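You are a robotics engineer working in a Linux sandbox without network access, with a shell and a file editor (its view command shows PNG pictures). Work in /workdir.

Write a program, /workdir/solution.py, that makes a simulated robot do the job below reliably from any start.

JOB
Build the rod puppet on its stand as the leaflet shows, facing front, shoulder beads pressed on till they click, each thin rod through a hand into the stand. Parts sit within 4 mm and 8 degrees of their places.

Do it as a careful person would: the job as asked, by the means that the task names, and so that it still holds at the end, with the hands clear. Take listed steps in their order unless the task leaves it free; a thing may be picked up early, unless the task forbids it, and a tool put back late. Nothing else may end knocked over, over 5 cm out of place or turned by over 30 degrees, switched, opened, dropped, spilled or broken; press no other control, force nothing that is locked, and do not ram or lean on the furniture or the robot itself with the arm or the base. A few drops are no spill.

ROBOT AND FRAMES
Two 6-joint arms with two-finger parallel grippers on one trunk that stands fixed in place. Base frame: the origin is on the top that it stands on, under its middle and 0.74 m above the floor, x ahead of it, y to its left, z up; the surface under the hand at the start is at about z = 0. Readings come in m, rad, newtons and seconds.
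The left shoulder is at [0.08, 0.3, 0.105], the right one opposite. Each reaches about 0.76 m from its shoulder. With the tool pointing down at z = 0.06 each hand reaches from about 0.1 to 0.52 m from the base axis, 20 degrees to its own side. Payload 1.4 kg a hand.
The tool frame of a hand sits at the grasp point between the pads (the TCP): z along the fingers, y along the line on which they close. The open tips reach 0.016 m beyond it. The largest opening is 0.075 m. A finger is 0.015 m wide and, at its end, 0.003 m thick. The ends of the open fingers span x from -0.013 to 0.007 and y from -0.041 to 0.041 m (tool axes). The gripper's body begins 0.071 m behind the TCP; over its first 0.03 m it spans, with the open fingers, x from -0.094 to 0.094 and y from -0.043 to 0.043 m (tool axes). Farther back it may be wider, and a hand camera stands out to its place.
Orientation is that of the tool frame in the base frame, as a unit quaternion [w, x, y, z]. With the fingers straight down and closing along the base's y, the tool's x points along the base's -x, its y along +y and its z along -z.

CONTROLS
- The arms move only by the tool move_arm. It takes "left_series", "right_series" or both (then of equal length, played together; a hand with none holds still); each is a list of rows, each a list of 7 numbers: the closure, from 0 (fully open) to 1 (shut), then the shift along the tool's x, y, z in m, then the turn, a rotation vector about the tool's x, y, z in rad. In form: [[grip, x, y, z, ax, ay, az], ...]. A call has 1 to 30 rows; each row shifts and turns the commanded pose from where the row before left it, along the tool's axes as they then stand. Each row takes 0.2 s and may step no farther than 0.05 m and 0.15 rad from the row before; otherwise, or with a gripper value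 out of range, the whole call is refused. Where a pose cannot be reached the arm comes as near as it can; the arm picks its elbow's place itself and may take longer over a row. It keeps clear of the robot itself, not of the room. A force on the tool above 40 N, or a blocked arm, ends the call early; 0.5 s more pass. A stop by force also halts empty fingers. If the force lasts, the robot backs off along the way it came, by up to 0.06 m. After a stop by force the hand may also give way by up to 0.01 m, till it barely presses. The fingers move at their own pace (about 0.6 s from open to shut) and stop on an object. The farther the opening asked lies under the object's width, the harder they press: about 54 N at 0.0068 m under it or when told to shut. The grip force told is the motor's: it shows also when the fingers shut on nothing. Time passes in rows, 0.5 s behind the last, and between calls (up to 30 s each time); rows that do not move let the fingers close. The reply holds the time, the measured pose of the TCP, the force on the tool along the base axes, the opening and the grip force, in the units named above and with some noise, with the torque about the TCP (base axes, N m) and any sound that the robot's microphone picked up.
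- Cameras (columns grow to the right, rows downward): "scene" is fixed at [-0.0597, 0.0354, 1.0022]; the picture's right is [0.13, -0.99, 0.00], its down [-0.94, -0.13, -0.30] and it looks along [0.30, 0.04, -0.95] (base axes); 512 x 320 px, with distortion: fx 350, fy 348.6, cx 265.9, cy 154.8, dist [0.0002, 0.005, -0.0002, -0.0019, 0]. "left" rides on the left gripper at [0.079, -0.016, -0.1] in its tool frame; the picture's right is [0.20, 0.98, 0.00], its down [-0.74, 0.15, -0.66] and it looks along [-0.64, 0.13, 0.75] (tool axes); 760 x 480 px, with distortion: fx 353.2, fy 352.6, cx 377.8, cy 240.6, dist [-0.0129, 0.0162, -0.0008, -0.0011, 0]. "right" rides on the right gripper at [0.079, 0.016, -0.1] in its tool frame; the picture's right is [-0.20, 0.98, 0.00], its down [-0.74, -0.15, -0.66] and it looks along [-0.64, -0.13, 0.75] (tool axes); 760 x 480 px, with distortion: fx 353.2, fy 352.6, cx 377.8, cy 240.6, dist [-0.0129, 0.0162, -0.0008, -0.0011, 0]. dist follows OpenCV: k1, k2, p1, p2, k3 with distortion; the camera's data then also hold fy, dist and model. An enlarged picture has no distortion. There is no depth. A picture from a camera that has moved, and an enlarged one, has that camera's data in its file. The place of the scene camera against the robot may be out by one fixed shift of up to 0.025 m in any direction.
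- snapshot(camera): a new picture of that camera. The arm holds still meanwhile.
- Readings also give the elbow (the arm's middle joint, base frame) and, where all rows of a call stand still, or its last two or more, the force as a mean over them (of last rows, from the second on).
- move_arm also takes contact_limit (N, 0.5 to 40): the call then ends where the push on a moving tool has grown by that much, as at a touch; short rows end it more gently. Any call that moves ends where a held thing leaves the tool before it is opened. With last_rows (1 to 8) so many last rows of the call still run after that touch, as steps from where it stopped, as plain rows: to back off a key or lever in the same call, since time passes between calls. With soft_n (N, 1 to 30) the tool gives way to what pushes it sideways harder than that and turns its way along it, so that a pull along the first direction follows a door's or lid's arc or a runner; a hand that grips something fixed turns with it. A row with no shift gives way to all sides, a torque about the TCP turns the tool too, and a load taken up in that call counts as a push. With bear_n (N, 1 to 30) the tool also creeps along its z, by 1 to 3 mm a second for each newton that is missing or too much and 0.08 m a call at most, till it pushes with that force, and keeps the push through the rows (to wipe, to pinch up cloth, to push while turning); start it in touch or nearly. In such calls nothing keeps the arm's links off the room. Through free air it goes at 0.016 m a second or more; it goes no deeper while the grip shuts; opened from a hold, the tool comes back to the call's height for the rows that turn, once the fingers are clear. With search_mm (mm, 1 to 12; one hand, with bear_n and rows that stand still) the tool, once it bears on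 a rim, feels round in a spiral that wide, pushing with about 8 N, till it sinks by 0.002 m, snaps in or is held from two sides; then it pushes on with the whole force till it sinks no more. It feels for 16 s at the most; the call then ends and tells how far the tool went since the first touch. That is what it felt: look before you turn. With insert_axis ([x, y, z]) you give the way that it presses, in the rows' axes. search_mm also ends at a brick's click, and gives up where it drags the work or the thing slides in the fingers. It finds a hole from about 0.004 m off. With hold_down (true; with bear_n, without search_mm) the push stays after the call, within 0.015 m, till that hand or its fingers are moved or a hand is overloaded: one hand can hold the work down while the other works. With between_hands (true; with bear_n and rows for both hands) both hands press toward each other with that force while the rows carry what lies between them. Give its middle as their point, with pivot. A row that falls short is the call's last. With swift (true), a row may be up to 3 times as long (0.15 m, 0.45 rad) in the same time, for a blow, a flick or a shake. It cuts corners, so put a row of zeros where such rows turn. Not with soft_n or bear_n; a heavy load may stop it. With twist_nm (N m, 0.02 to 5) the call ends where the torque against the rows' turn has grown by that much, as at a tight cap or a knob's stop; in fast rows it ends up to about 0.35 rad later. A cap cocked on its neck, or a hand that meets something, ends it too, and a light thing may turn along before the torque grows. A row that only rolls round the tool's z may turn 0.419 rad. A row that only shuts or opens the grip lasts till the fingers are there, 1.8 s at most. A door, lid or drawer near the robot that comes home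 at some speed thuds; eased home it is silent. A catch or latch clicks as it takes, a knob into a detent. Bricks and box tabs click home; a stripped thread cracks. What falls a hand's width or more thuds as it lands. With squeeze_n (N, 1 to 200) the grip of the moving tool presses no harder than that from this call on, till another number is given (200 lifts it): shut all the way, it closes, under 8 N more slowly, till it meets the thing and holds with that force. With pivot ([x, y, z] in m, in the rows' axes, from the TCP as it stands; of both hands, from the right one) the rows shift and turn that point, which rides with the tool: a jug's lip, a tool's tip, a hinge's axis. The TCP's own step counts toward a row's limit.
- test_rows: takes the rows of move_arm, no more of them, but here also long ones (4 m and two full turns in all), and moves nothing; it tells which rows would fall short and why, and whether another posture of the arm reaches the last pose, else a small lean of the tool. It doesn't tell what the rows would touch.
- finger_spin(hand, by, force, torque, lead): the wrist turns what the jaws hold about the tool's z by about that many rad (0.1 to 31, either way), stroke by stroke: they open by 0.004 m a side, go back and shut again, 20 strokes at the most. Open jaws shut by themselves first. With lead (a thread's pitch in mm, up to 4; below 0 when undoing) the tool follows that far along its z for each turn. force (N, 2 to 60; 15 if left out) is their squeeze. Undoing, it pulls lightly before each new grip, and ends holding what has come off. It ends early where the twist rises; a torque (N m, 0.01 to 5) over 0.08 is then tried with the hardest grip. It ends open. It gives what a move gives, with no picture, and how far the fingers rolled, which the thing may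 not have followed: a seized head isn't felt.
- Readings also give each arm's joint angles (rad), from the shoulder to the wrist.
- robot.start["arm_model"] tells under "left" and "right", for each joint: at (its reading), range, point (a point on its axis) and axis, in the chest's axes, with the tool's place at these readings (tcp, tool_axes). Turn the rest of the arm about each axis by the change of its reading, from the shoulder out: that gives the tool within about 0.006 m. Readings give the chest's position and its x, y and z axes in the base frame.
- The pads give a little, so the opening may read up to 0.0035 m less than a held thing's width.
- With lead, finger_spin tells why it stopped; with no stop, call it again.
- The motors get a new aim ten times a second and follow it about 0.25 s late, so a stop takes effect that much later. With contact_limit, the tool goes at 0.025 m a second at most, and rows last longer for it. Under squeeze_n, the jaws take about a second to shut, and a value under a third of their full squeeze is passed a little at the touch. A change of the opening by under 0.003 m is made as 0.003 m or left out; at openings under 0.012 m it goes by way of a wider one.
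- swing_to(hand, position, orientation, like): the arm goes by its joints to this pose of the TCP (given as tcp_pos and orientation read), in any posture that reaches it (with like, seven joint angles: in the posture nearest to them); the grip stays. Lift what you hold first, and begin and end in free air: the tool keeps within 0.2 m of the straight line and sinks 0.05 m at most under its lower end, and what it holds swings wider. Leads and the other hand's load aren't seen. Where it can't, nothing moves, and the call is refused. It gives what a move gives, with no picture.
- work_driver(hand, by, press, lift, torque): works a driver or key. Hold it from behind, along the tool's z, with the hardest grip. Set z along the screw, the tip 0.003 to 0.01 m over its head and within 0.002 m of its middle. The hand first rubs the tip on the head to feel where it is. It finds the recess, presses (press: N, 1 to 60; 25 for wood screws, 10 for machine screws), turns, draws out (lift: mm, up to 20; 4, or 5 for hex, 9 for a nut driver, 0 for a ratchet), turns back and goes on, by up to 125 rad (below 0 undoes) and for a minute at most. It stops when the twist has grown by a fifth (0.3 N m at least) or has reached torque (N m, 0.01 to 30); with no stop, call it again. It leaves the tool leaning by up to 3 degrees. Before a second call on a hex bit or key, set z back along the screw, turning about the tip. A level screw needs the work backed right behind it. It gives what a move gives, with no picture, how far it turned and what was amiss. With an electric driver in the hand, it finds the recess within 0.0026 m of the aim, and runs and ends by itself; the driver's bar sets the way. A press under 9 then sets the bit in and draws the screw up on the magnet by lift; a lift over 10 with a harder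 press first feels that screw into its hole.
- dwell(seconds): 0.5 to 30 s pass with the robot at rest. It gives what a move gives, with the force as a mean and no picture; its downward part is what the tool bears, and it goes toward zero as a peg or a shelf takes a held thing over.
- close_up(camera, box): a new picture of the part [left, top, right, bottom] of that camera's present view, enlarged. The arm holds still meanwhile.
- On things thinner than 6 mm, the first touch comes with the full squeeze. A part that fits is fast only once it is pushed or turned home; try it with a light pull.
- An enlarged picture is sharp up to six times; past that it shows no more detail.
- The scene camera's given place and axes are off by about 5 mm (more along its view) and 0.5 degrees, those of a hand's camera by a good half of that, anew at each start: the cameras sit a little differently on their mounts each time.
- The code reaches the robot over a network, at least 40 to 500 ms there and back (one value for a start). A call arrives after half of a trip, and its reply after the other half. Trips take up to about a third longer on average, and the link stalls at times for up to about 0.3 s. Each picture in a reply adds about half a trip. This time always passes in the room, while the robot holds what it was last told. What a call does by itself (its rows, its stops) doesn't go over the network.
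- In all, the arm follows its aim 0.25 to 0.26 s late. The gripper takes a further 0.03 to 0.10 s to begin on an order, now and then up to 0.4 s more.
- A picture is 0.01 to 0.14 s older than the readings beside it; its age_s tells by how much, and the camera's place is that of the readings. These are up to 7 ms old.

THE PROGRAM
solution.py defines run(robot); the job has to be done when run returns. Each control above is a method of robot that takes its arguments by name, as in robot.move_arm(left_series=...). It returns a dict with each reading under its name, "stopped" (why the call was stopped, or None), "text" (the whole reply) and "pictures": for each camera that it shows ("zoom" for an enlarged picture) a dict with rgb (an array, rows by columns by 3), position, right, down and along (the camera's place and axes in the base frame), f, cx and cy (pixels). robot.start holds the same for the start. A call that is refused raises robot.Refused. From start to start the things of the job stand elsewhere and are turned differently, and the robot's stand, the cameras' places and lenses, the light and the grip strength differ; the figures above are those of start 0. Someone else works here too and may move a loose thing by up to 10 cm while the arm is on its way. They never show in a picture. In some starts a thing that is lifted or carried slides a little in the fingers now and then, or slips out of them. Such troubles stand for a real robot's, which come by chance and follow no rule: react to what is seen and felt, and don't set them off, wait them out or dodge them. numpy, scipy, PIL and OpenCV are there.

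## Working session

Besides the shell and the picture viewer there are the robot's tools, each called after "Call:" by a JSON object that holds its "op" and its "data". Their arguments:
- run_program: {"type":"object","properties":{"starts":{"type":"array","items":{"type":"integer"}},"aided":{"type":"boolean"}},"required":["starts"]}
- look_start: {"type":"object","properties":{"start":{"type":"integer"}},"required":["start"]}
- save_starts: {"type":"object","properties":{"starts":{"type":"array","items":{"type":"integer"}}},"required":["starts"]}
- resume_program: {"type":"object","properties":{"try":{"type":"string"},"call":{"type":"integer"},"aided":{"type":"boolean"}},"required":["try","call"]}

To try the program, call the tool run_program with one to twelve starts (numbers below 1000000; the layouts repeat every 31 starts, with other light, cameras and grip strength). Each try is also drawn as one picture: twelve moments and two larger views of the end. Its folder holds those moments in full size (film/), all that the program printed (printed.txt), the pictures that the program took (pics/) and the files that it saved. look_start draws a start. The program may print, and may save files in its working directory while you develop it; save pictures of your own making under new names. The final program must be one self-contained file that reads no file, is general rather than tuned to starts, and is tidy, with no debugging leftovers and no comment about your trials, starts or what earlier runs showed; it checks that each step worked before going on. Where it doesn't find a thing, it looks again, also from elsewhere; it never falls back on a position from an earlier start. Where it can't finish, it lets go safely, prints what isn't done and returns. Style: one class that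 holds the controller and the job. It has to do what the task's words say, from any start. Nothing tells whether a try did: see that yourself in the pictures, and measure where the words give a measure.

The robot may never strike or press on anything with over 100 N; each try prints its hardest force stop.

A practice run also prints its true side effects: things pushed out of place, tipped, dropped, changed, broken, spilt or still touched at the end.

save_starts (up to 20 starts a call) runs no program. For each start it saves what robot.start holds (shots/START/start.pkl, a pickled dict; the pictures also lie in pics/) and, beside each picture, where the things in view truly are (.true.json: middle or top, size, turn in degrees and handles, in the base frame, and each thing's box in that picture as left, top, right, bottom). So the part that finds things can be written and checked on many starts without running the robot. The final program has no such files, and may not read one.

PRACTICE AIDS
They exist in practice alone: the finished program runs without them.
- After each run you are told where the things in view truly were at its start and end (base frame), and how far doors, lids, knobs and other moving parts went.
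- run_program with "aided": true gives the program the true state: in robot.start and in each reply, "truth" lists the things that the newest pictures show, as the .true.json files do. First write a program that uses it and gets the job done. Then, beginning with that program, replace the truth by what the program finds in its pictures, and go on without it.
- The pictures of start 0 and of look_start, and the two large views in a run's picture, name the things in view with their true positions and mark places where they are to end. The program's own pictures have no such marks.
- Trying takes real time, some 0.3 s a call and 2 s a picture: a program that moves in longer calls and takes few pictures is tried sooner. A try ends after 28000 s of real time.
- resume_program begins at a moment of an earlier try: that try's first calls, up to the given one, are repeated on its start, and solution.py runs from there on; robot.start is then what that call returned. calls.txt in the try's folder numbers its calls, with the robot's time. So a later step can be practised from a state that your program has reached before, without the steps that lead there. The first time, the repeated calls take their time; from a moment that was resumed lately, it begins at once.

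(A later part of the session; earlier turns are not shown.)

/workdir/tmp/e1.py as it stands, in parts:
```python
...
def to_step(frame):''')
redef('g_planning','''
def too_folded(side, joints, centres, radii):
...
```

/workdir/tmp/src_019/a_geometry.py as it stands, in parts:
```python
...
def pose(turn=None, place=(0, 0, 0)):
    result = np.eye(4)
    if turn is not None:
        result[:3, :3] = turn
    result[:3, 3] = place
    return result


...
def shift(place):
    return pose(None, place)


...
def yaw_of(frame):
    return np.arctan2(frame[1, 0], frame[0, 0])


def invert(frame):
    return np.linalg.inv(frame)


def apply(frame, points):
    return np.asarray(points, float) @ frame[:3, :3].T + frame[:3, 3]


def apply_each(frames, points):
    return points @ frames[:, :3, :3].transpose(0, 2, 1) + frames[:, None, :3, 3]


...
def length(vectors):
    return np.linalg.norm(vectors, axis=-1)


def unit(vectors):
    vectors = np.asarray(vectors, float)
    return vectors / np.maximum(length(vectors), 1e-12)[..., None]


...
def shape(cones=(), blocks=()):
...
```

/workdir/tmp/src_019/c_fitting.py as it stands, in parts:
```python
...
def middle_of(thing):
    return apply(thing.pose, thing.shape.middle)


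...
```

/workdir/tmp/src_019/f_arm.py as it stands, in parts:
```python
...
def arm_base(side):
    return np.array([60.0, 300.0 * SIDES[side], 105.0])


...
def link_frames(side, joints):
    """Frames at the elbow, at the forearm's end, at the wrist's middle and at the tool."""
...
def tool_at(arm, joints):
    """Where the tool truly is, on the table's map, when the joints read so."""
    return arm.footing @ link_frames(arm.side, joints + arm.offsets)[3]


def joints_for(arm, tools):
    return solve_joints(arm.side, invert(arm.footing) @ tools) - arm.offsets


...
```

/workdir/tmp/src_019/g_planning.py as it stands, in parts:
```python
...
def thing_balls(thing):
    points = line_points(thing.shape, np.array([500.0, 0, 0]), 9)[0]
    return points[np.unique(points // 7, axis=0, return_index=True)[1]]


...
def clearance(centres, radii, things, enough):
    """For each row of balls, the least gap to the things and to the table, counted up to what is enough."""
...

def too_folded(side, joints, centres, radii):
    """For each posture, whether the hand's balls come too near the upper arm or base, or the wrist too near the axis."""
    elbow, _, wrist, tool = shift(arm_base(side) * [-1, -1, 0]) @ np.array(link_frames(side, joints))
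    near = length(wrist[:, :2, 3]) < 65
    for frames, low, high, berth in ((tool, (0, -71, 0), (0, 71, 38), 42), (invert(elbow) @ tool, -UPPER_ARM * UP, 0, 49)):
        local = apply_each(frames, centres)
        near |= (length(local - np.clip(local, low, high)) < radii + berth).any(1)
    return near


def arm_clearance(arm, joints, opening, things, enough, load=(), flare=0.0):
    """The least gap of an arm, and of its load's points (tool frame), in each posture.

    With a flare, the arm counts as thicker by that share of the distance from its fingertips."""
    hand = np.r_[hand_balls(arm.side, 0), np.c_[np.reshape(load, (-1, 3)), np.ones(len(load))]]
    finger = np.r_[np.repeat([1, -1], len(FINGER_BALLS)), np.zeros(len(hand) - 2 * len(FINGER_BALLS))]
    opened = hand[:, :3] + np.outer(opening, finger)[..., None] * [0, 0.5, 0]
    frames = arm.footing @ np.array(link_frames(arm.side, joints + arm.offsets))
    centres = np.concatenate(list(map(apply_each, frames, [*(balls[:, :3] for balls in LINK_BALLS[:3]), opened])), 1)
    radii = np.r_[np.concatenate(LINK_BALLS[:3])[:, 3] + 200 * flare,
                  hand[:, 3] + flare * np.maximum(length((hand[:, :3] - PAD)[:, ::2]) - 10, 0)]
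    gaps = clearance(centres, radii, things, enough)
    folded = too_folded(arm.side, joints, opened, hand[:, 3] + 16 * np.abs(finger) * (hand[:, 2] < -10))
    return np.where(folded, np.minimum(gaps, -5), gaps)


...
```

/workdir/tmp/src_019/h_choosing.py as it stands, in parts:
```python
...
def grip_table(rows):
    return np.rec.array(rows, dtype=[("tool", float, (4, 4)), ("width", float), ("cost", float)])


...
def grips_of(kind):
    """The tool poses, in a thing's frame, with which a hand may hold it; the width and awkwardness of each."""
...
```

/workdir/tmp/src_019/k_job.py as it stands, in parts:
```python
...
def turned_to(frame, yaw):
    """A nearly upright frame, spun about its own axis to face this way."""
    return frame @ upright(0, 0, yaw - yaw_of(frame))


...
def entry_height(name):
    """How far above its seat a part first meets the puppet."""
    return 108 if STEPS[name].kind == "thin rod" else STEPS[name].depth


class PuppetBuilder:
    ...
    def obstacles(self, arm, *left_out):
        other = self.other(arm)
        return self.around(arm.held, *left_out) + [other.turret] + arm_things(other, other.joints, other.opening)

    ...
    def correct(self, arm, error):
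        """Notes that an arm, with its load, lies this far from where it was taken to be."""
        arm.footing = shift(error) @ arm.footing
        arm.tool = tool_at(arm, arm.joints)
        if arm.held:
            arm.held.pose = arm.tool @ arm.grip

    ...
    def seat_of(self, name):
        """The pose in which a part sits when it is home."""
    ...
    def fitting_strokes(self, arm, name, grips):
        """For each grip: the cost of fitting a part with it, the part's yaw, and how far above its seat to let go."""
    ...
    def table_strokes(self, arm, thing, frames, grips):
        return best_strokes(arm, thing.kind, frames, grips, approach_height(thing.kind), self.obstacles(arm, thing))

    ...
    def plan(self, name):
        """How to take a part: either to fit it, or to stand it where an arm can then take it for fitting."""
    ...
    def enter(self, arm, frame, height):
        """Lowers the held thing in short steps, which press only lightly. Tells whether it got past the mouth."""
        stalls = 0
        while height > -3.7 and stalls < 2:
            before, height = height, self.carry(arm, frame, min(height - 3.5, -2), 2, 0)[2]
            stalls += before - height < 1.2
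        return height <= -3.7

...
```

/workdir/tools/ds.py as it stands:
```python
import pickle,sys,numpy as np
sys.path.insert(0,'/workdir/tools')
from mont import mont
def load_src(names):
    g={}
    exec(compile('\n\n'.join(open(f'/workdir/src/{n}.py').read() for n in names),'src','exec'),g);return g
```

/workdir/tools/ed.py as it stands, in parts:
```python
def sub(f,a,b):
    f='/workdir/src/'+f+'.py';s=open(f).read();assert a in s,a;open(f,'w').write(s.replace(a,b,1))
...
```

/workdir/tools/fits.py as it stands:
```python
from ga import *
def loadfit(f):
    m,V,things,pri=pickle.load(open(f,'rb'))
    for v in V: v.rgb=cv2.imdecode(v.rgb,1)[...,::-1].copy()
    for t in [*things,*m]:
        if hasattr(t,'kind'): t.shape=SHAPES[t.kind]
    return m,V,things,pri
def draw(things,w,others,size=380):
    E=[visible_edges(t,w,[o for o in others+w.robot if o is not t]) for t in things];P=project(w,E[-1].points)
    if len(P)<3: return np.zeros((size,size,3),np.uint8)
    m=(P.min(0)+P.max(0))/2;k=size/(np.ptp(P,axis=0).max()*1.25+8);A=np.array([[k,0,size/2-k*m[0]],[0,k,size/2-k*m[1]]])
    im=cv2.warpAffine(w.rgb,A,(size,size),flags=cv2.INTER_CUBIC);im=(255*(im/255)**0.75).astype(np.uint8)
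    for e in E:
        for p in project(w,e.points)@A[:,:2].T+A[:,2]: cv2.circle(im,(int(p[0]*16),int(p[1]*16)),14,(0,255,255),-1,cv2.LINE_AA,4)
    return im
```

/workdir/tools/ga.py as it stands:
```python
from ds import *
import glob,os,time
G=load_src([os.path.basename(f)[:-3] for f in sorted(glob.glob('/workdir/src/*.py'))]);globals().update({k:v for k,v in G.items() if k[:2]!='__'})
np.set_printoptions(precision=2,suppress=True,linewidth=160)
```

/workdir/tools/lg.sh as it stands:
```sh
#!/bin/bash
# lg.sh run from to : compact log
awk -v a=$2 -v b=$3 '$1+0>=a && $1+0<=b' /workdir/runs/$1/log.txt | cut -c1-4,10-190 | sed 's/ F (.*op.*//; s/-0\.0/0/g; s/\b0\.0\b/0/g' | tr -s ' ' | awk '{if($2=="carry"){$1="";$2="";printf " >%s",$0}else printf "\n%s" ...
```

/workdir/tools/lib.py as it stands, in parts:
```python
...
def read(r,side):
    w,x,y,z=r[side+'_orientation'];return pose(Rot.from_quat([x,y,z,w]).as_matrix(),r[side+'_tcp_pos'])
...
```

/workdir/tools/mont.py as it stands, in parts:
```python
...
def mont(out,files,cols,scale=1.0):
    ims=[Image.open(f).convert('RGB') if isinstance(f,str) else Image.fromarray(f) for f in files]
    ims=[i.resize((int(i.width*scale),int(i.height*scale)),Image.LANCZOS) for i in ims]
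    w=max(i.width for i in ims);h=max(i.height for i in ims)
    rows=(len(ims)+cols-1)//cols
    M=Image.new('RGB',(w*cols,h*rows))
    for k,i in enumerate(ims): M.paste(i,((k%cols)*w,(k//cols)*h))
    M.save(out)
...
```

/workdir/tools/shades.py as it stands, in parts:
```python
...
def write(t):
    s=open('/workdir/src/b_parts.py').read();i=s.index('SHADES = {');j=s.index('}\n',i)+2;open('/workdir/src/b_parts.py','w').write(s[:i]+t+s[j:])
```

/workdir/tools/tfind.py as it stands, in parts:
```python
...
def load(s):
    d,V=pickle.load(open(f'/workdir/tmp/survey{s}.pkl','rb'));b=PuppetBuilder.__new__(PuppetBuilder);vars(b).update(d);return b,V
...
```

```bash
cd /workdir; export OPENBLAS_NUM_THREADS=1; cat tools/tplan2.py; cat tools/ed.py; cat tmp/sc.py | head -30; ls runs/019_start2/*.pkl runs/019_start11/*.pkl runs/019_start13/*.pkl | tr '\n' ' '; tail -12 runs/019_start13/log.txt | cut -c1-200
```

```text
from tfind import *
def tilt(T): return np.degrees(np.arcsin(T[2,0]))
def world(s):
    b=PuppetBuilder.__new__(PuppetBuilder);vars(b).update(pickle.load(open(f'/workdir/tmp/world{s}.pkl','rb')));ref,_=pickle.load(open(f'/workdir/tmp/things{s}.pkl','rb'))
    for n in [*HOLDERS,*LOOSE_PARTS]:
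        if n not in b.things:
            k=STEPS[n].kind if n in STEPS else n
            c=[u for u in ref if u.kind==k and b.free_room([u.pose[:2,3]])[0]>5]
            b.things[n]=thing_at(k,c[0].pose if c else next(P for P in (b.things['stand'].pose@shift([*b.chance.uniform((50,200),(250,400)),0]) for _ in range(99)) if b.free_room([P[:2,3]])[0]>25));b.things.update(contents(b.things[n],b.stored))
    for t in b.things.values(): t.shape=SHAPES[t.kind]
    return b
if __name__=='__main__':
  for s in map(int,sys.argv[1:]):
    b=world(s);o='';t0=time.time()
    for n in STEPS:
        t=b.things[n];o+=' | '+n[:4]
        try:
            for _ in range(3):
                p=b.plan(n);o+=' %s%d/%d:%.0f'%(p.arm.side[0],tilt(p.grip.tool),p.grip.width,p.cost)
                if p.spot is None:
                    f=b.fitting_strokes(p.arm,n,grip_table([tuple(p.grip)]));d=f.drops[0];o+=' drop%d'%d if d else '';t.pose=turned_to(b.seat_of(n),f.yaws[0]);break
                t.pose=p.spot
            while t.kind not in ROUND and abs(yaw_of(invert(t.pose)@b.seat_of(n)))>.01:
                p=b.plan_turn(n);o+=' turn%d %s%d/%d:%.0f'%(np.degrees(p.turns[-1]),p.arm.side[0],tilt(p.grip.tool),p.grip.width,p.cost);t.pose=t.pose@upright(0,0,p.turns[-1])
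        except Setback as e: o+=' FAIL'
        t.pose=b.seat_of(n)
    print(s,'%.0fs'%(time.time()-t0),'|'.join(x for x in o.split('|') if x[1:4] in('tor','red','blu') or len(x.split())>2 or 'FAIL' in x),flush=True)
def sub(f,a,b):
    f='/workdir/src/'+f+'.py';s=open(f).read();assert a in s,a;open(f,'w').write(s.replace(a,b,1))
def redef(f,text):
    "replace the def (method or function) of the same name by the text"
    import re
    f='/workdir/src/'+f+'.py';s=open(f).read();text=text.strip('\n')+'\n'
    ind,name=re.search(r'^( *)def (\w+)\(',text,re.M).groups()
    m=re.search(r'^%sdef %s\(.*\n(?:\n*%s +\S.*\n)*'%(ind,name,ind),s,re.M);assert m,name
    open(f,'w').write(s[:m.start()]+text+s[m.end():])
import sys;sys.path.insert(0,'/workdir/tools')
from ga import *
import re,collections
O=pickle.load(open('runs/018_start0/tests.pkl','rb'))+pickle.load(open('runs/018_start1/tests.pkl','rb'))
B=[];free=[];C=collections.Counter()
for o in O:
    t=o['reply']['text'];m=re.search(r'\(row (\d+): ([^;]*); short by ([\d.]+) m',t)
    C[(m and m.group(2)[:40]) or t[:40]]+=1
    if not m: free+=[(o['side'],q) for q in o['path'][7:]];continue
    k=int(m.group(1))-1
    if k<=7 or 'body' not in m.group(2): C['early']+=1;continue
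    f=min(float(m.group(3))*1000/11,1)
    B.append(Record(side=o['side'],q=o['path'][k]*(1-f)+o['path'][k-1]*f,cl=o['cl'],par=o['par']))
    free+=[(o['side'],q) for q in o['path'][7:k]]
if __name__=='__main__':
  print(C,len(B))
  im=np.full((700,1400,3),255,np.uint8)
  for b in B:
    T=link_frames(b.side,b.q)[3];p=T[:3,3]-arm_base(b.side)*[1,1,0]
    c={12:(255,0,0),40:(0,160,0),70:(0,0,255),130:(0,0,0)}[int(b.par[1])]
    cv2.circle(im,(int(50+p[0]*1.6),int(350-p[1]*1.6)),3,c,-1)
    cv2.circle(im,(int(1000+b.par[2]*7),int(700-length(p[:2])*2.5)),3,c,-1)
  for r in (50,100,150,200): cv2.circle(im,(50,350),int(r*1.6),(150,150,150));cv2.line(im,(560,int(700-r*2.5)),(1300,int(700-r*2.5)),(150,150,150))
  cv2.imwrite('tmp/m.png',im[...,::-1])
runs/019_start11/plays.pkl runs/019_start11/state_a_blue_arm.pkl runs/019_start11/state_a_first_bead.pkl runs/019_start11/state_a_main_rod.pkl runs/019_start11/state_a_red_arm.pkl runs/019_start11/state_a_sash.pkl runs/019_start11/state_a_second_bead.pkl runs/019_start11/state_a_skirt.pkl runs/019_start11/state_a_torso.pkl runs/019_start11/truths.pkl runs/019_start13/plays.pkl runs/019_start13/state_a_blue_arm.pkl runs/019_start13/state_a_main_rod.pkl runs/019_start13/state_a_red_arm.pkl runs/019_start13/state_a_sash.pkl runs/019_start13/state_a_skirt.pkl runs/019_start13/state_a_torso.pkl runs/019_start13/truths.pkl runs/019_start2/plays.pkl runs/019_start2/state_a_blue_arm.pkl runs/019_start2/state_a_main_rod.pkl runs/019_start2/state_a_red_arm.pkl runs/019_start2/state_a_sash.pkl runs/019_start2/state_a_skirt.pkl runs/019_start2/state_a_torso.pkl runs/019_start2/truths.pkl  428  907   fit l blue arm s69/260 d(0.1 0.3 0.1) r(0.2 -0.8 1.0)
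 428  907   fit l blue arm s68/260 d(-0.1 0.6 0.3) r(0.2 -0.9 1.1)
 429  907   fit l blue arm s69/260 d(0.1 0.2 0.1) r(0.3 -1.0 1.1)
 429  907   fit l blue arm s69/260 d(0.1 0.3 0.1) r(0.3 -1.0 1.1)
 430  907   fit l blue arm s69/260 d(0.2 0.1 0.0) r(0.3 -1.1 1.1)
 430  907   fit l blue arm s69/260 d(0.1 0.2 0.1) r(0.4 -1.1 1.1)
 431  907   fit l blue arm s69/260 d(0.2 0.1 0.0) r(0.4 -1.1 1.2)
 431  907   fit l blue arm s69/260 d(0.2 0.1 0.0) r(0.4 -1.1 1.1)
 432  907   fit l blue arm s69/260 d(0.2 0.1 0.0) r(0.4 -1.1 1.1)
 432  907   fit l blue arm s69/260 d(0.2 0.1 0.0) r(0.4 -1.1 1.2)
 432  907 SETBACK persist NoWay the left arm finds no clear way
 432  907 ERROR [('build', 2172), ('persist', 2159), ('add_part', 2135), ('mount', 2051), ('travel', 1392)] NoWay('the left arm finds no clear way')
```

```bash
cd /workdir; export OPENBLAS_NUM_THREADS=1; cat > tools/stt.py <<'E'
from ga import *
def state(f):
    d,_=pickle.load(open('/workdir/runs/'+f+'.pkl','rb'));b=PuppetBuilder.__new__(PuppetBuilder);vars(b).update(d)
    for t in b.things.values(): t.shape=SHAPES[t.kind]
    return b
def tilt(T): return np.degrees(np.arcsin(T[2,0]))
def plays(r): return pickle.load(open('/workdir/runs/'+r+'/plays.pkl','rb'))
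np.set_printoptions(precision=2,suppress=True,linewidth=170)
E
grep "plan\|picked" runs/019_start13/log.txt | tail -3 | cut -c1-140; python - <<'E'
import sys;sys.path.insert(0,'tools')
from stt import *
b=state('019_start13/state_a_blue_arm');P=plays('019_start13')
p=b.plan('blue arm');arm=p.arm;print(arm.side,tilt(p.grip.tool),p.cost)
print(P[-1]['q'],P[-1]['other'],P[-1]['by'],[a.rest for a in b.arms],b.things['stand'].pose[:3,3])
arm.joints=P[-1]['q'];b.arms[1].joints=P[-1]['other'];arm.held=b.things['blue arm'];arm.grip=invert(p.grip.tool);arm.opening=14;arm.width=15.5;b.correct(arm,np.zeros(3))
name='blue arm'
slack = [(shift(rise * UP) @ invert(arm.grip), arm.width, rise) for rise in (0, 1.5, 3)]
stroke = b.fitting_strokes(arm, name, grip_table(slack));print(stroke)
yaw=stroke.yaws[0]
above = turned_to(b.seat_of(name), yaw) @ shift((entry_height(name) + HOVER) * UP)
goal=joints_for(arm, above @ invert(arm.grip));print(goal)
things=b.obstacles(arm);load=apply(arm.grip, thing_balls(arm.held))
path=np.linspace(arm.joints,goal,25)
print(arm_clearance(arm,path,14,things,28,load))
print(tool_at(arm,path)[::3,:3,3].round())
E
```

```text
 382  821 picked op 14.0 off (0.6 0.0 0.2)
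 408  875 plan blue arm left tilt -48 w15 cost 6.0 at(211 -227 73)  (0.00)
 422  901 picked op 14.0 off (-0.8 -0.0 0.5)
right -35.99999999999999 8.029747919491866
[-1.38  0.5   1.3   0.49  0.13 -0.06] [-0.   -0.6   1.75  1.46 -0.   -0.  ] ['build', 'persist', 'add_part', 'fetch', 'lift', 'glide'] [array([ 0.  , -0.6 ,  1.75,  1.45,  0.  ,  0.  ]), array([ 0.  , -0.6 ,  1.75,  1.45,  0.  ,  0.  ])] [366.37  25.62   0.22]
namespace(costs=array([1.36, 2.86, 4.36]), drops=array([0, 0, 0]), yaws=[np.float64(3.0257462813118585), np.float64(3.0257462813118585), np.float64(3.0257462813118585)])
[ 0.75  0.11  1.44  0.97  0.13 -0.08]
[28.   28.   28.   28.   28.   28.   28.   28.   28.   28.   28.   28.   28.   28.   28.   28.   28.   28.   28.   28.   28.   28.   28.   20.88  5.63]
[[ 232. -296.  251.]
 [ 262. -276.  255.]
 [ 289. -250.  256.]
 [ 313. -219.  254.]
 [ 333. -183.  250.]
 [ 349. -143.  244.]
 [ 358. -100.  236.]
 [ 361.  -54.  225.]
 [ 358.   -6.  211.]]
```

```bash
cd /workdir; export OPENBLAS_NUM_THREADS=1; python - <<'E'
import sys;sys.path.insert(0,'tools')
from stt import *
import ga
tf=G['too_folded']
for f,name in (('019_start2/state_a_blue_arm','blue arm'),('019_start11/state_a_second_bead','second bead')):
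    b=state(f);th=b.things[name];print(f,th.pose[:3,3],np.degrees(yaw_of(th.pose)),b.things['stand'].pose[:3,3])
    for a in b.arms: a.joints=a.rest
    grips=grips_of(th.kind)
    for mode in (0,1):
        G['too_folded']=tf if mode==0 else (lambda s,j,c,r:np.zeros(len(j),bool))
        for a in b.arms:
            t=b.table_strokes(a,th,[th.pose],grips).costs[0];ft=b.fitting_strokes(a,name,grips).costs
            print(mode,a.side,len(grips),'take',np.isfinite(t).sum(),'fit',np.isfinite(ft).sum(),'both',np.isfinite(t+ft).sum(),sorted(set(int(round(tilt(g.tool))) for g in grips[np.isfinite(t)])),sorted(set(int(round(tilt(g.tool))) for g in grips[np.isfinite(ft)])))
    print([(n,t.pose[:2,3].round()) for n,t in b.things.items() if length((t.pose-th.pose)[:2,3])<160])
P=plays('019_start11')
for p in P[-60:]:
    if 'body' in p['text']: print(p['call'],p['by'][-3:],p['q'],link_frames('left',p['q'])[3][:3,[0,2,3]].T.ravel(),[l for l in p['text'].split('\n') if 'body' in l][0][-130:]);break
E
```

```text
019_start2/state_a_blue_arm [ 173.94 -439.08   72.64] 165.32840482615404 [ 372.08 -190.93    0.07]
0 left 242 take 0 fit 32 both 0 [] [-72, -66, -60, -54, -48, -42]
0 right 242 take 46 fit 91 both 0 [-54, -48, -42, -36, -30, -24, -18, -12, -6, 0, 6, 12, 18, 24, 30] [-72, -66, -60, -54, -48, -42, -36, -30, -24, -18, 6, 12, 18, 24, 30, 36]
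1 left 242 take 0 fit 32 both 0 [] [-72, -66, -60, -54, -48, -42]
1 right 242 take 104 fit 91 both 32 [-72, -66, -60, -54, -48, -42, -36, -30, -24, -18, -12, -6, 0, 6, 12, 18, 24, 30, 36] [-72, -66, -60, -54, -48, -42, -36, -30, -24, -18, 6, 12, 18, 24, 30, 36]
[('arm holder', array([ 173., -397.])), ('blue arm', array([ 174., -439.])), ('second bead', array([ 148., -594.]))]
019_start11/state_a_second_bead [ 146.17 -231.22   -0.09] -1.4109879681709849e-08 [364.32  91.21   0.24]
0 left 19 take 1 fit 13 both 1 [-48] [-72, -66, -60, -54, -48, -42, -36, -30, -24, -18, 24, 30, 36]
0 right 19 take 0 fit 9 both 0 [] [-72, -66, -60, -54, -48, -42, -36, -30, 36]
1 left 19 take 1 fit 13 both 1 [-48] [-72, -66, -60, -54, -48, -42, -36, -30, -24, -18, 24, 30, 36]
1 right 19 take 13 fit 9 both 4 [-42, -36, -30, -24, -18, -6, 0, 6, 12, 18, 24, 30, 36] [-72, -66, -60, -54, -48, -42, -36, -30, 36]
[('arm holder', array([ 207., -140.])), ('second bead', array([ 146., -231.]))]
510 ['fetch', 'pick', 'glide'] [-1.45  0.51  1.66  0.15  0.06 -0.03] [  -0.11    0.66   -0.74    0.15   -0.73   -0.67  132.6  -227.9    55.2 ] d out of reach, approached as far as the arm can: row 3 (row 3: the arm would meet the robot's body; short by 0.004 m and 0.0 rad)
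```

```bash
cd /workdir; export OPENBLAS_NUM_THREADS=1; python - <<'E'
import sys;sys.path.insert(0,'tools')
from ed import *
s=open('src/g_planning.py').read()
a=s.index('def too_folded');b=s.index('def arm_clearance')
s=s[:a]+'''def own_gap(side, joints, centres, radii):
    """For each posture, how far the hand's balls keep from the zones about the robot that it will not enter."""
    elbow, _, wrist, tool = link_frames(side, joints)
    gaps = length(wrist[:, :2, 3] - arm_base(side)[:2]) - 58
    zones = [(shift(arm_base(foot) * [-1, -1, 0]) @ tool, (0, -71, 0), (0, 71, 38), 30) for foot in SIDES]
    for frames, low, high, berth in [*zones, (invert(elbow) @ tool, -UPPER_ARM * UP, 0, 37)]:
        local = apply_each(frames, centres)
        gaps = np.minimum(gaps, (length(local - np.clip(local, low, high)) - radii).min(1) - berth)
    return gaps


'''+s[b:]
open('src/g_planning.py','w').write(s)
sub('g_planning','''    gaps = clearance(centres, radii, things, enough)
    folded = too_folded(arm.side, joints, opened, hand[:, 3] + 16 * np.abs(finger) * (hand[:, 2] < -10))
    return np.where(folded, np.minimum(gaps, -5), gaps)
''','''    own = own_gap(arm.side, joints, opened, hand[:, 3] + 16 * np.abs(finger) * (hand[:, 2] < -10))
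    return np.minimum(clearance(centres, radii, things, enough), own - 110 * flare)
''')
E
python - <<'E'
import sys;sys.path.insert(0,'tools')
from stt import *
import ga
tf=G['own_gap']
for f,name in (('019_start2/state_a_blue_arm','blue arm'),('019_start11/state_a_second_bead','second bead')):
    b=state(f);th=b.things[name]
    for a in b.arms: a.joints=a.rest
    grips=grips_of(th.kind)
    for mode in (-8,-4,0,4,8,16):
        G['own_gap']=lambda *a:tf(*a)+mode
        for a in b.arms[1:]:
            t=b.table_strokes(a,th,[th.pose],grips).costs[0];ft=b.fitting_strokes(a,name,grips).costs
            print(mode,a.side,len(grips),'take',np.isfinite(t).sum(),'fit',np.isfinite(ft).sum(),'both',np.isfinite(t+ft).sum(),sorted(set(int(round(tilt(g.tool))) for g in grips[np.isfinite(t)])))
E
```

```text
-8 right 242 take 46 fit 91 both 0 [-54, -48, -42, -36, -30, -24, -18, -12, -6, 0, 6, 12, 18, 24, 30]
-4 right 242 take 50 fit 91 both 0 [-54, -48, -42, -36, -30, -24, -18, -12, -6, 0, 6, 12, 18, 24, 30]
0 right 242 take 61 fit 91 both 6 [-66, -60, -54, -48, -42, -36, -30, -24, -18, -12, -6, 0, 6, 12, 18, 24, 30]
4 right 242 take 69 fit 91 both 8 [-66, -60, -54, -48, -42, -36, -30, -24, -18, -12, -6, 0, 6, 12, 18, 24, 30, 36]
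8 right 242 take 74 fit 91 both 11 [-66, -60, -54, -48, -42, -36, -30, -24, -18, -12, -6, 0, 6, 12, 18, 24, 30, 36]
16 right 242 take 86 fit 91 both 21 [-66, -60, -54, -48, -42, -36, -30, -24, -18, -12, -6, 0, 6, 12, 18, 24, 30, 36]
-8 right 19 take 0 fit 9 both 0 []
-4 right 19 take 1 fit 9 both 0 [18]
0 right 19 take 3 fit 9 both 1 [12, 18, 36]
4 right 19 take 6 fit 9 both 1 [0, 6, 12, 18, 30, 36]
8 right 19 take 7 fit 9 both 1 [0, 6, 12, 18, 24, 30, 36]
16 right 19 take 8 fit 9 both 1 [-6, 0, 6, 12, 18, 24, 30, 36]
```

```bash
cd /workdir; for k in 4 7 11; do a=$(grep "STEP a skirt" runs/019_start$k/log.txt | cut -c1-4); b=$(grep "STEP a sash" runs/019_start$k/log.txt | cut -c1-4); echo == $k; tools/lg.sh 019_start$k $a $((b-3)) | grep "measured\|plan" | cut -c1-230; done
```

```text
== 4
 146 plan skirt left tilt -59 w39 cost 6.0 at(246 198 0) (0.00)
 167 measured (5.4 -4.2 14.0) tilt (-1.1 0.6) (-0.1 -0.1) > 8.0 (-0.6 1.2 5.8)
 171 measured (-0.6 1.8 6.6) tilt (-0.9 -1.4) (-0.4 -0.1) > 3.0 (-1.5 0.1 1.8) > 3.0 (0 -1.1 5.5) > 3.0 (-0.8 0 1.3) > 3.0 (-0.2 -0.3 1.9) > -2.0 (-0.1 -1.0 0.6) > -2.9 (0.6 -0.5 1.0) > -2.5 (1.3 -1.2 0.8) > 7.0 (0.7 -0.1 5.4)
 183 measured (-0.9 -1.0 5.2) tilt (-0.4 0.4) (0 -0.1) > 3.0 (-0.7 -1.0 4.3) > 3.0 (-0.6 -1.0 3.9) > 3.0 (-0.8 -0.2 2.7) > 3.0 (-0.1 -0.1 3.0) > -2.0 (-0.4 0.2 -0.4) > -3.9 (-0.2 -0.1 -0.3) > -3.8 (0 -0.4 -0.3) > 7.0 (-1.3 0.5 5.6
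 196 measured (-3.2 -2.4 6.0) tilt (1.6 2.2) (-0.2 -0.1) > 3.0 (1.7 2.2 2.7) > 3.0 (0.2 1.9 2.0) > 3.0 (-0.4 1.1 1.4) > 3.0 (1.3 -0.3 2.9) > -2.0 (-0.1 -0.3 -1.0) > -4.5 (0.5 -0.1 -1.0) > -4.5 (1.0 -0.3 -0.8) > 7.0 (-0.6 1.7 4.7)
 210 measured (0.7 1.8 8.1) tilt (-0.6 0.1) (-0.2 0) > 3.0 (-0.3 1.0 3.6) > 3.0 (0.2 -0.4 2.6) > -2.0 (-0.8 1.0 -3.3) > -6.8 (-1.1 0.7 -9.0) > 0 (-1.1 0.7 -2.3) > 0 (-1.3 0.9 -1.6) > 0 (-1.2 0.4 -3.7) > 0 (0.2 1.3 -2.6) > 0 (-0.4 
== 7
 102 plan skirt left tilt -59 w39 cost 5.9 at(413 166 0) (0.00)
 123 measured (4.6 -3.1 12.8) tilt (-0.4 1.8) (-0.1 0) > 8.0 (-0.9 2.5 6.3)
 128 measured (6.5 4.6 5.2) tilt (0.6 0.1) (0.4 0.2) > 8.0 (0.5 0.2 7.3)
 132 measured (-2.1 3.8 6.5) tilt (-0.3 -0.5) (0.1 0.5) > 3.0 (-0.9 0 2.4) > 3.0 (-0.2 0.7 3.9) > -2.0 (-1.0 -0.3 -0.9) > -4.4 (-0.5 -0.2 -1.2) > -4.7 (-0.3 -1.0 -1.2) > 7.0 (-1.7 1.6 3.9)
 141 measured (-4.9 -4.1 5.2) tilt (-2.0 1.0) (-0.1 0.1) > 8.0 (-2.4 -0.6 3.4)
 146 measured (-6.7 -2.8 5.6) tilt (2.9 -0.4) (-0.2 -0.4) > 8.0 (-2.0 0.7 6.2)
 151 measured (-0.3 2.6 5.9) tilt (0 -0.9) (0 -0.1) > 3.0 (-0.7 0 1.8) > 3.0 (-1.1 -0.4 2.2) > 3.0 (-0.5 0.4 2.2) > -2.0 (0 -0.4 0.2) > -3.3 (0.1 -0.8 -0.3) > -3.8 (0.3 -1.0 -0.4) > 7.0 (-1.0 0.3 7.6)
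 163 measured (-0.3 1.4 7.9) tilt (-0.4 0) (-0.2 -0.1) > 3.0 (1.4 -0.1 2.5) > 3.0 (1.1 0.1 3.3) > 3.0 (0.5 -0.3 3.4) > -2.0 (-1.2 1.2 -2.1) > -5.6 (1.3 0.3 -3.3) > -6.8 (-0.1 0.4 -5.8) > 0 (-1.0 1.9 0.7) > 0 (-0.3 0.6 0.6) > 0 (-0
== 11
 122 plan skirt left tilt -59 w39 cost 5.2 at(193 144 0) (0.00)
 143 measured (-1.6 -3.1 14.1) tilt (0.9 0.1) (-0.3 -0.6) > 8.0 (-2.4 0.4 6.3)
 147 measured (-1.3 0 4.8) tilt (-0.9 -0.3) (-0.5 -0.5) > 3.0 (-0.4 0.3 2.8) > -2.0 (-0.2 0.5 -0.5) > -4.0 (0.2 0.7 -0.4) > -3.9 (1.0 0.7 -0.1) > 7.0 (-0.5 1.2 6.1)
 155 measured (0 2.0 6.6) tilt (-0.9 -0.8) (-0.3 -0.5) > 3.0 (0.8 0 1.4) > 3.0 (-0.4 -0.1 3.4) > -2.0 (-0.2 -0.4 -0.6) > -4.1 (0.3 -0.2 -1.1) > -4.6 (0.7 -1.0 -1.2) > 7.0 (-0.6 0.1 5.9)
 166 measured (-0.6 -0.6 7.2) tilt (-0.3 -1.1) (-0.2 -0.9) > 3.0 (-0.7 -0.2 1.5) > -2.0 (0.1 0.9 -0.3) > -3.8 (0.4 -0.2 -0.9) > -4.4 (1.0 -0.3 -1.0) > 7.0 (-0.1 1.4 6.9)
 176 measured (-1.3 0.2 7.2) tilt (-0.7 -1.5) (-0.6 -0.2) > 3.0 (-1.7 1.2 2.3) > 3.0 (-0.1 -1.4 2.1) > 3.0 (0 -0.1 2.6) > -2.0 (0 0.2 -0.4) > -3.9 (-0.1 0 -0.9) > -4.4 (0.2 -0.2 -0.9) > 7.0 (-0.6 0.4 7.4)
 188 measured (-0.6 0.8 8.6) tilt (0.9 -0.5) (-0.6 -0.4) > 3.0 (-0.9 1.2 2.7) > 3.0 (-0.6 0.9 2.7) > 3.0 (-0.5 0.7 2.6) > 3.0 (0.1 0.1 1.4) > -2.1 (0.7 0.3 0.1) > -3.4 (0.7 -1.6 -0.3) > -3.8 (2.0 0.1 -0.3) > 7.0 (0.3 0.7 7.6)
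 201 measured (0.3 2.1 9.1) tilt (-2.2 -0.3) (-0.5 -0.1) > 3.0 (0.2 0.2 3.4) > -2.0 (0.3 -0.2 -0.8) > -4.3 (1.6 -0.3 -1.0) > -4.5 (1.4 -0.8 -0.7) > 7.0 (0.3 -0.4 7.0)
 211 measured (1.2 -2.6 8.6) tilt (0 0.5) (-0.2 -0.2) > 3.0 (0.3 -1.3 5.1) > 3.0 (-0.2 -1.5 4.9) > 3.0 (-0.1 -0.7 3.5) > 3.0 (-0.5 -1.0 3.6) > -2.0 (0.2 -0.1 0) > -3.5 (1.3 -1.1 -0.5) > -4.0 (2.0 -1.8 -0.5) > 7.0 (-0.1 0.4 6.0)
 224 measured (1.1 2.0 7.5) tilt (-1.1 -1.0) (-0.4 -0.5) > 3.0 (0.3 1.2 2.9) > 3.0 (0.6 1.3 2.9) > 3.0 (0.6 1.1 2.8) > 3.0 (0.2 0.5 2.9) > -2.0 (0.4 0.2 -0.9) > -4.4 (-1.3 1.6 -4.5) > 0 (-0.2 0.9 -1.0) > 0 (-0.5 0.4 -1.4) > 0 (-0.
```

```bash
cd /workdir; tools/lg.sh 019_start7 123 151 | grep " fit" | cut -c1-150; tools/lg.sh 019_start11 147 176 | grep " fit" | cut -c1-150; cat > tools/ovm.py <<'E'
"ovm.py cols run:name ... -> tmp/m.jpg"
import cv2,sys,glob,numpy as np
ims=[cv2.imread(sorted(glob.glob('/workdir/runs/%s/ov/%s*'%tuple(a.split(':'))))[0]) for a in sys.argv[2:]];c=int(sys.argv[1])
w=max(i.shape[1] for i in ims);h=max(i.shape[0] for i in ims);M=np.zeros((h*-(-len(ims)//c),w*c,3),np.uint8)
for k,i in enumerate(ims): M[k//c*h:k//c*h+i.shape[0],k%c*w:k%c*w+i.shape[1]]=i
cv2.imwrite('/workdir/tmp/m.jpg',M)
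E
python tools/ovm.py 1 019_start7:0128 019_start11:0155
```

```text
 123 fit lrr main rod s81/81 d(-0.9 0.5 0.4) r(0 -0.1 0) skirt s74/405 d(3.2 -2.0 -2.3) r(0.2 0.1 0)
 123 fit lrr main rod s81/82 d(-1.2 0.3 0.4) r(0 -0.1 0) skirt s75/404 d(3.0 -1.9 -2.4) r(0.3 0.1 0)
 128 fit rr main rod s53/94 d(-1.4 -1.6 0) r(-0.2 0.4 0) skirt s62/278 d(7.9 1.7 -1.0) r(-0.1 0.2 0)
 128 fit rr main rod s53/94 d(-1.2 -1.7 0) r(-0.2 0.4 0) skirt s63/277 d(8.0 1.6 -1.0) r(-0.1 0.2 0)
 132 fit rr main rod s53/108 d(-0.5 -1.8 0.1) r(-0.5 0.2 0) skirt s55/293 d(-2.0 3.0 0.1) r(0.5 -0.3 0)
 132 fit rr main rod s51/108 d(0.5 -2.2 0) r(-0.4 0.1 0) skirt s59/301 d(3.7 1.0 -0.4) r(-1.2 -0.7 0)
 141 fit rr main rod s77/107 d(0.9 -0.3 0) r(-0.1 0 0) skirt s67/322 d(-2.4 -5.2 0.3) r(-0.2 -2.3 0.1)
 141 fit rr main rod s75/97 d(0.3 -0.3 0.1) r(-0.1 0 0) skirt s65/332 d(-4.3 -5.2 -0.4) r(-0.3 -0.9 0)
 146 fit rr main rod s79/86 d(0.8 0 0) r(0.4 -0.2 0) skirt s72/265 d(-2.3 -4.5 1.0) r(-0.2 0.4 0)
 146 fit rr main rod s78/86 d(0.9 -0.1 0) r(0.4 -0.2 0) skirt s73/266 d(-2.1 -4.5 1.1) r(-0.1 0.3 0)
 151 fit rr main rod s86/79 d(-0.4 -0.4 0) r(0.2 0 0) skirt s67/243 d(0.6 0.4 -0.2) r(0.5 0.2 0)
 151 fit rr main rod s86/79 d(-0.5 -0.4 0) r(0.1 0.1 0) skirt s67/243 d(0.6 0.5 -0.2) r(0.5 0.2 0)
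 147 fit rr main rod s81/91 d(1.5 1.0 0.1) r(0.5 -0.5 0) skirt s75/321 d(-0.8 -1.2 -0.4) r(-0.7 0.1 0)
 155 fit rr main rod s81/96 d(1.1 1.3 0.1) r(0.5 -0.3 0) skirt s76/275 d(0.6 -0.2 -0.7) r(-0.4 0 0)
 166 fit rrr main rod s78/135 d(0.5 2.7 0.1) r(0.9 -0.2 0) skirt s76/377 d(-0.3 -1.8 0.3) r(-0.4 -0.2 0)
 176 fit rrr main rod s73/139 d(1.3 0.6 0.1) r(0.2 -0.6 0) skirt s71/400 d(-0.7 -1.4 -0.2) r(-0.1 -0.9 0)
 176 fit rrr main rod s73/139 d(1.3 0.4 0.1) r(0.2 -0.5 0) skirt s69/400 d(-0.8 -1.4 -0.2) r(-0.2 -0.6 0)
```

View /workdir/tmp/m.jpg

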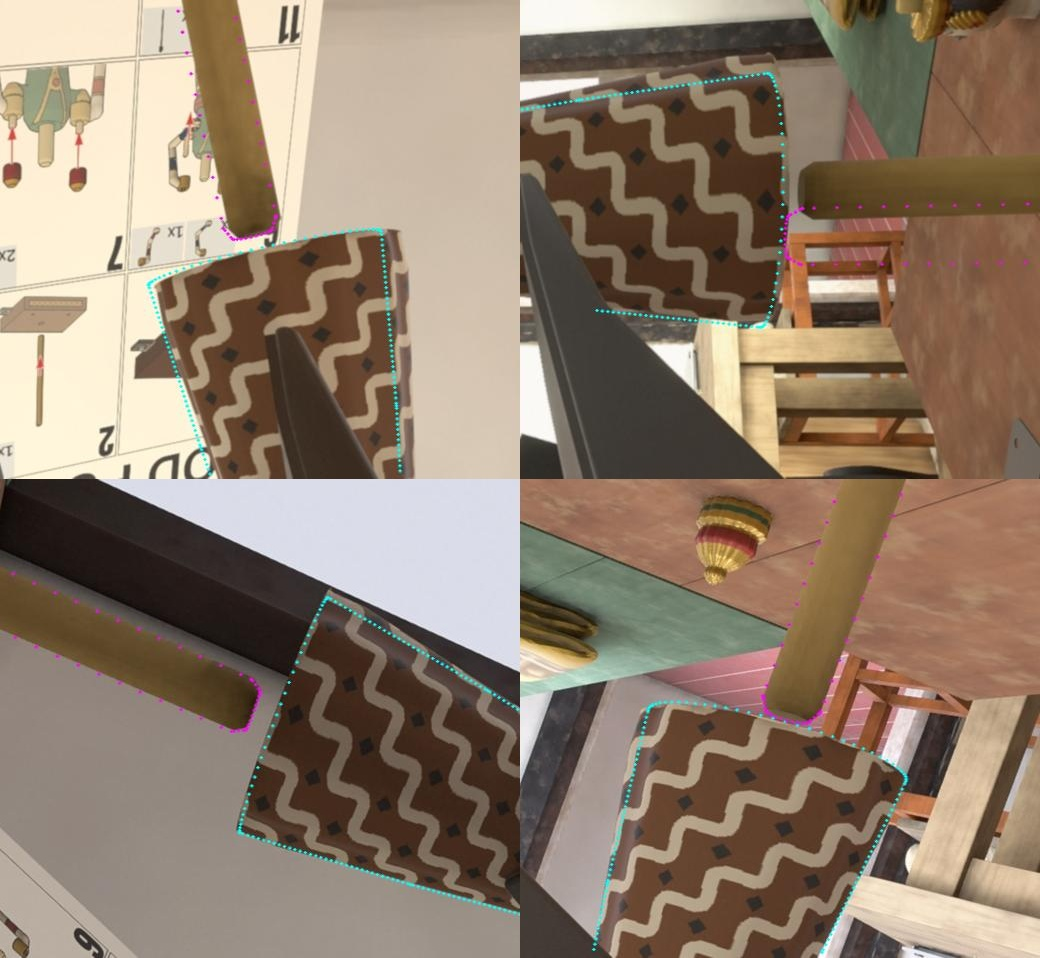

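```bash
cd /workdir; export OPENBLAS_NUM_THREADS=1; python - <<'E'
import sys;sys.path.insert(0,'tools')
from fits import *
T=pickle.load(open('runs/019_start7/truths.pkl','rb'))
for t in T[0][2]: print({k:v for k,v in t.items() if k in('name','size')},end=' ')
ims=[]
for k in (4,7,9,11,13,14,2,6,8,10,12,34):
    f=sorted(glob.glob(f'runs/019_start{k}/fits/*skirt.pkl'))[-1]
    m,V,things,pr=loadfit(f)
    for w in V:
        d=unit(w.pose[:3,3]-middle_of(m[-1]));s=w.f/length(w.pose[:3,3]-middle_of(m[-1]))
        if s>2.5: ims.append((d[2],draw(m,w,things)))
ims.sort(key=lambda a:-a[0]);print(len(ims))
mont('tmp/m.jpg',[i for _,i in ims[:8]],4)
E
```

```text
{'name': 'thick main rod', 'size': [0.012, 0.012, 0.19]} {'name': 'batik puppet skirt', 'size': [0.056, 0.056, 0.078]} {'name': 'red sash ring', 'size': [0.04, 0.04, 0.014]} {'name': 'green puppet torso', 'size': [0.074, 0.031, 0.053]} {'name': 'blue collar', 'size': [0.036, 0.036, 0.012]} {'name': 'white-faced puppet head', 'size': [0.043, 0.063, 0.072]} {'name': 'gold puppet crown', 'size': [0.038, 0.038, 0.042]} {'name': 'red-cuffed puppet arm', 'size': [0.03, 0.06, 0.06]} {'name': 'thin hand rod', 'size': [0.012, 0.012, 0.128]} {'name': 'blue-cuffed puppet arm', 'size': [0.03, 0.06, 0.06]} {'name': 'thin hand rod', 'size': [0.012, 0.012, 0.128]} {'name': 'rod holder', 'size': [0.22, 0.07, 0.026]} {'name': 'red paint tin', 'size': [0.054, 0.054, 0.05]} {'name': 'white paint tin', 'size': [0.054, 0.054, 0.05]} {'name': 'arm holder', 'size': [0.17, 0.06, 0.084]} {'name': 'puppet leaflet', 'size': [0.42, 0.193, 0.265]} 36
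```

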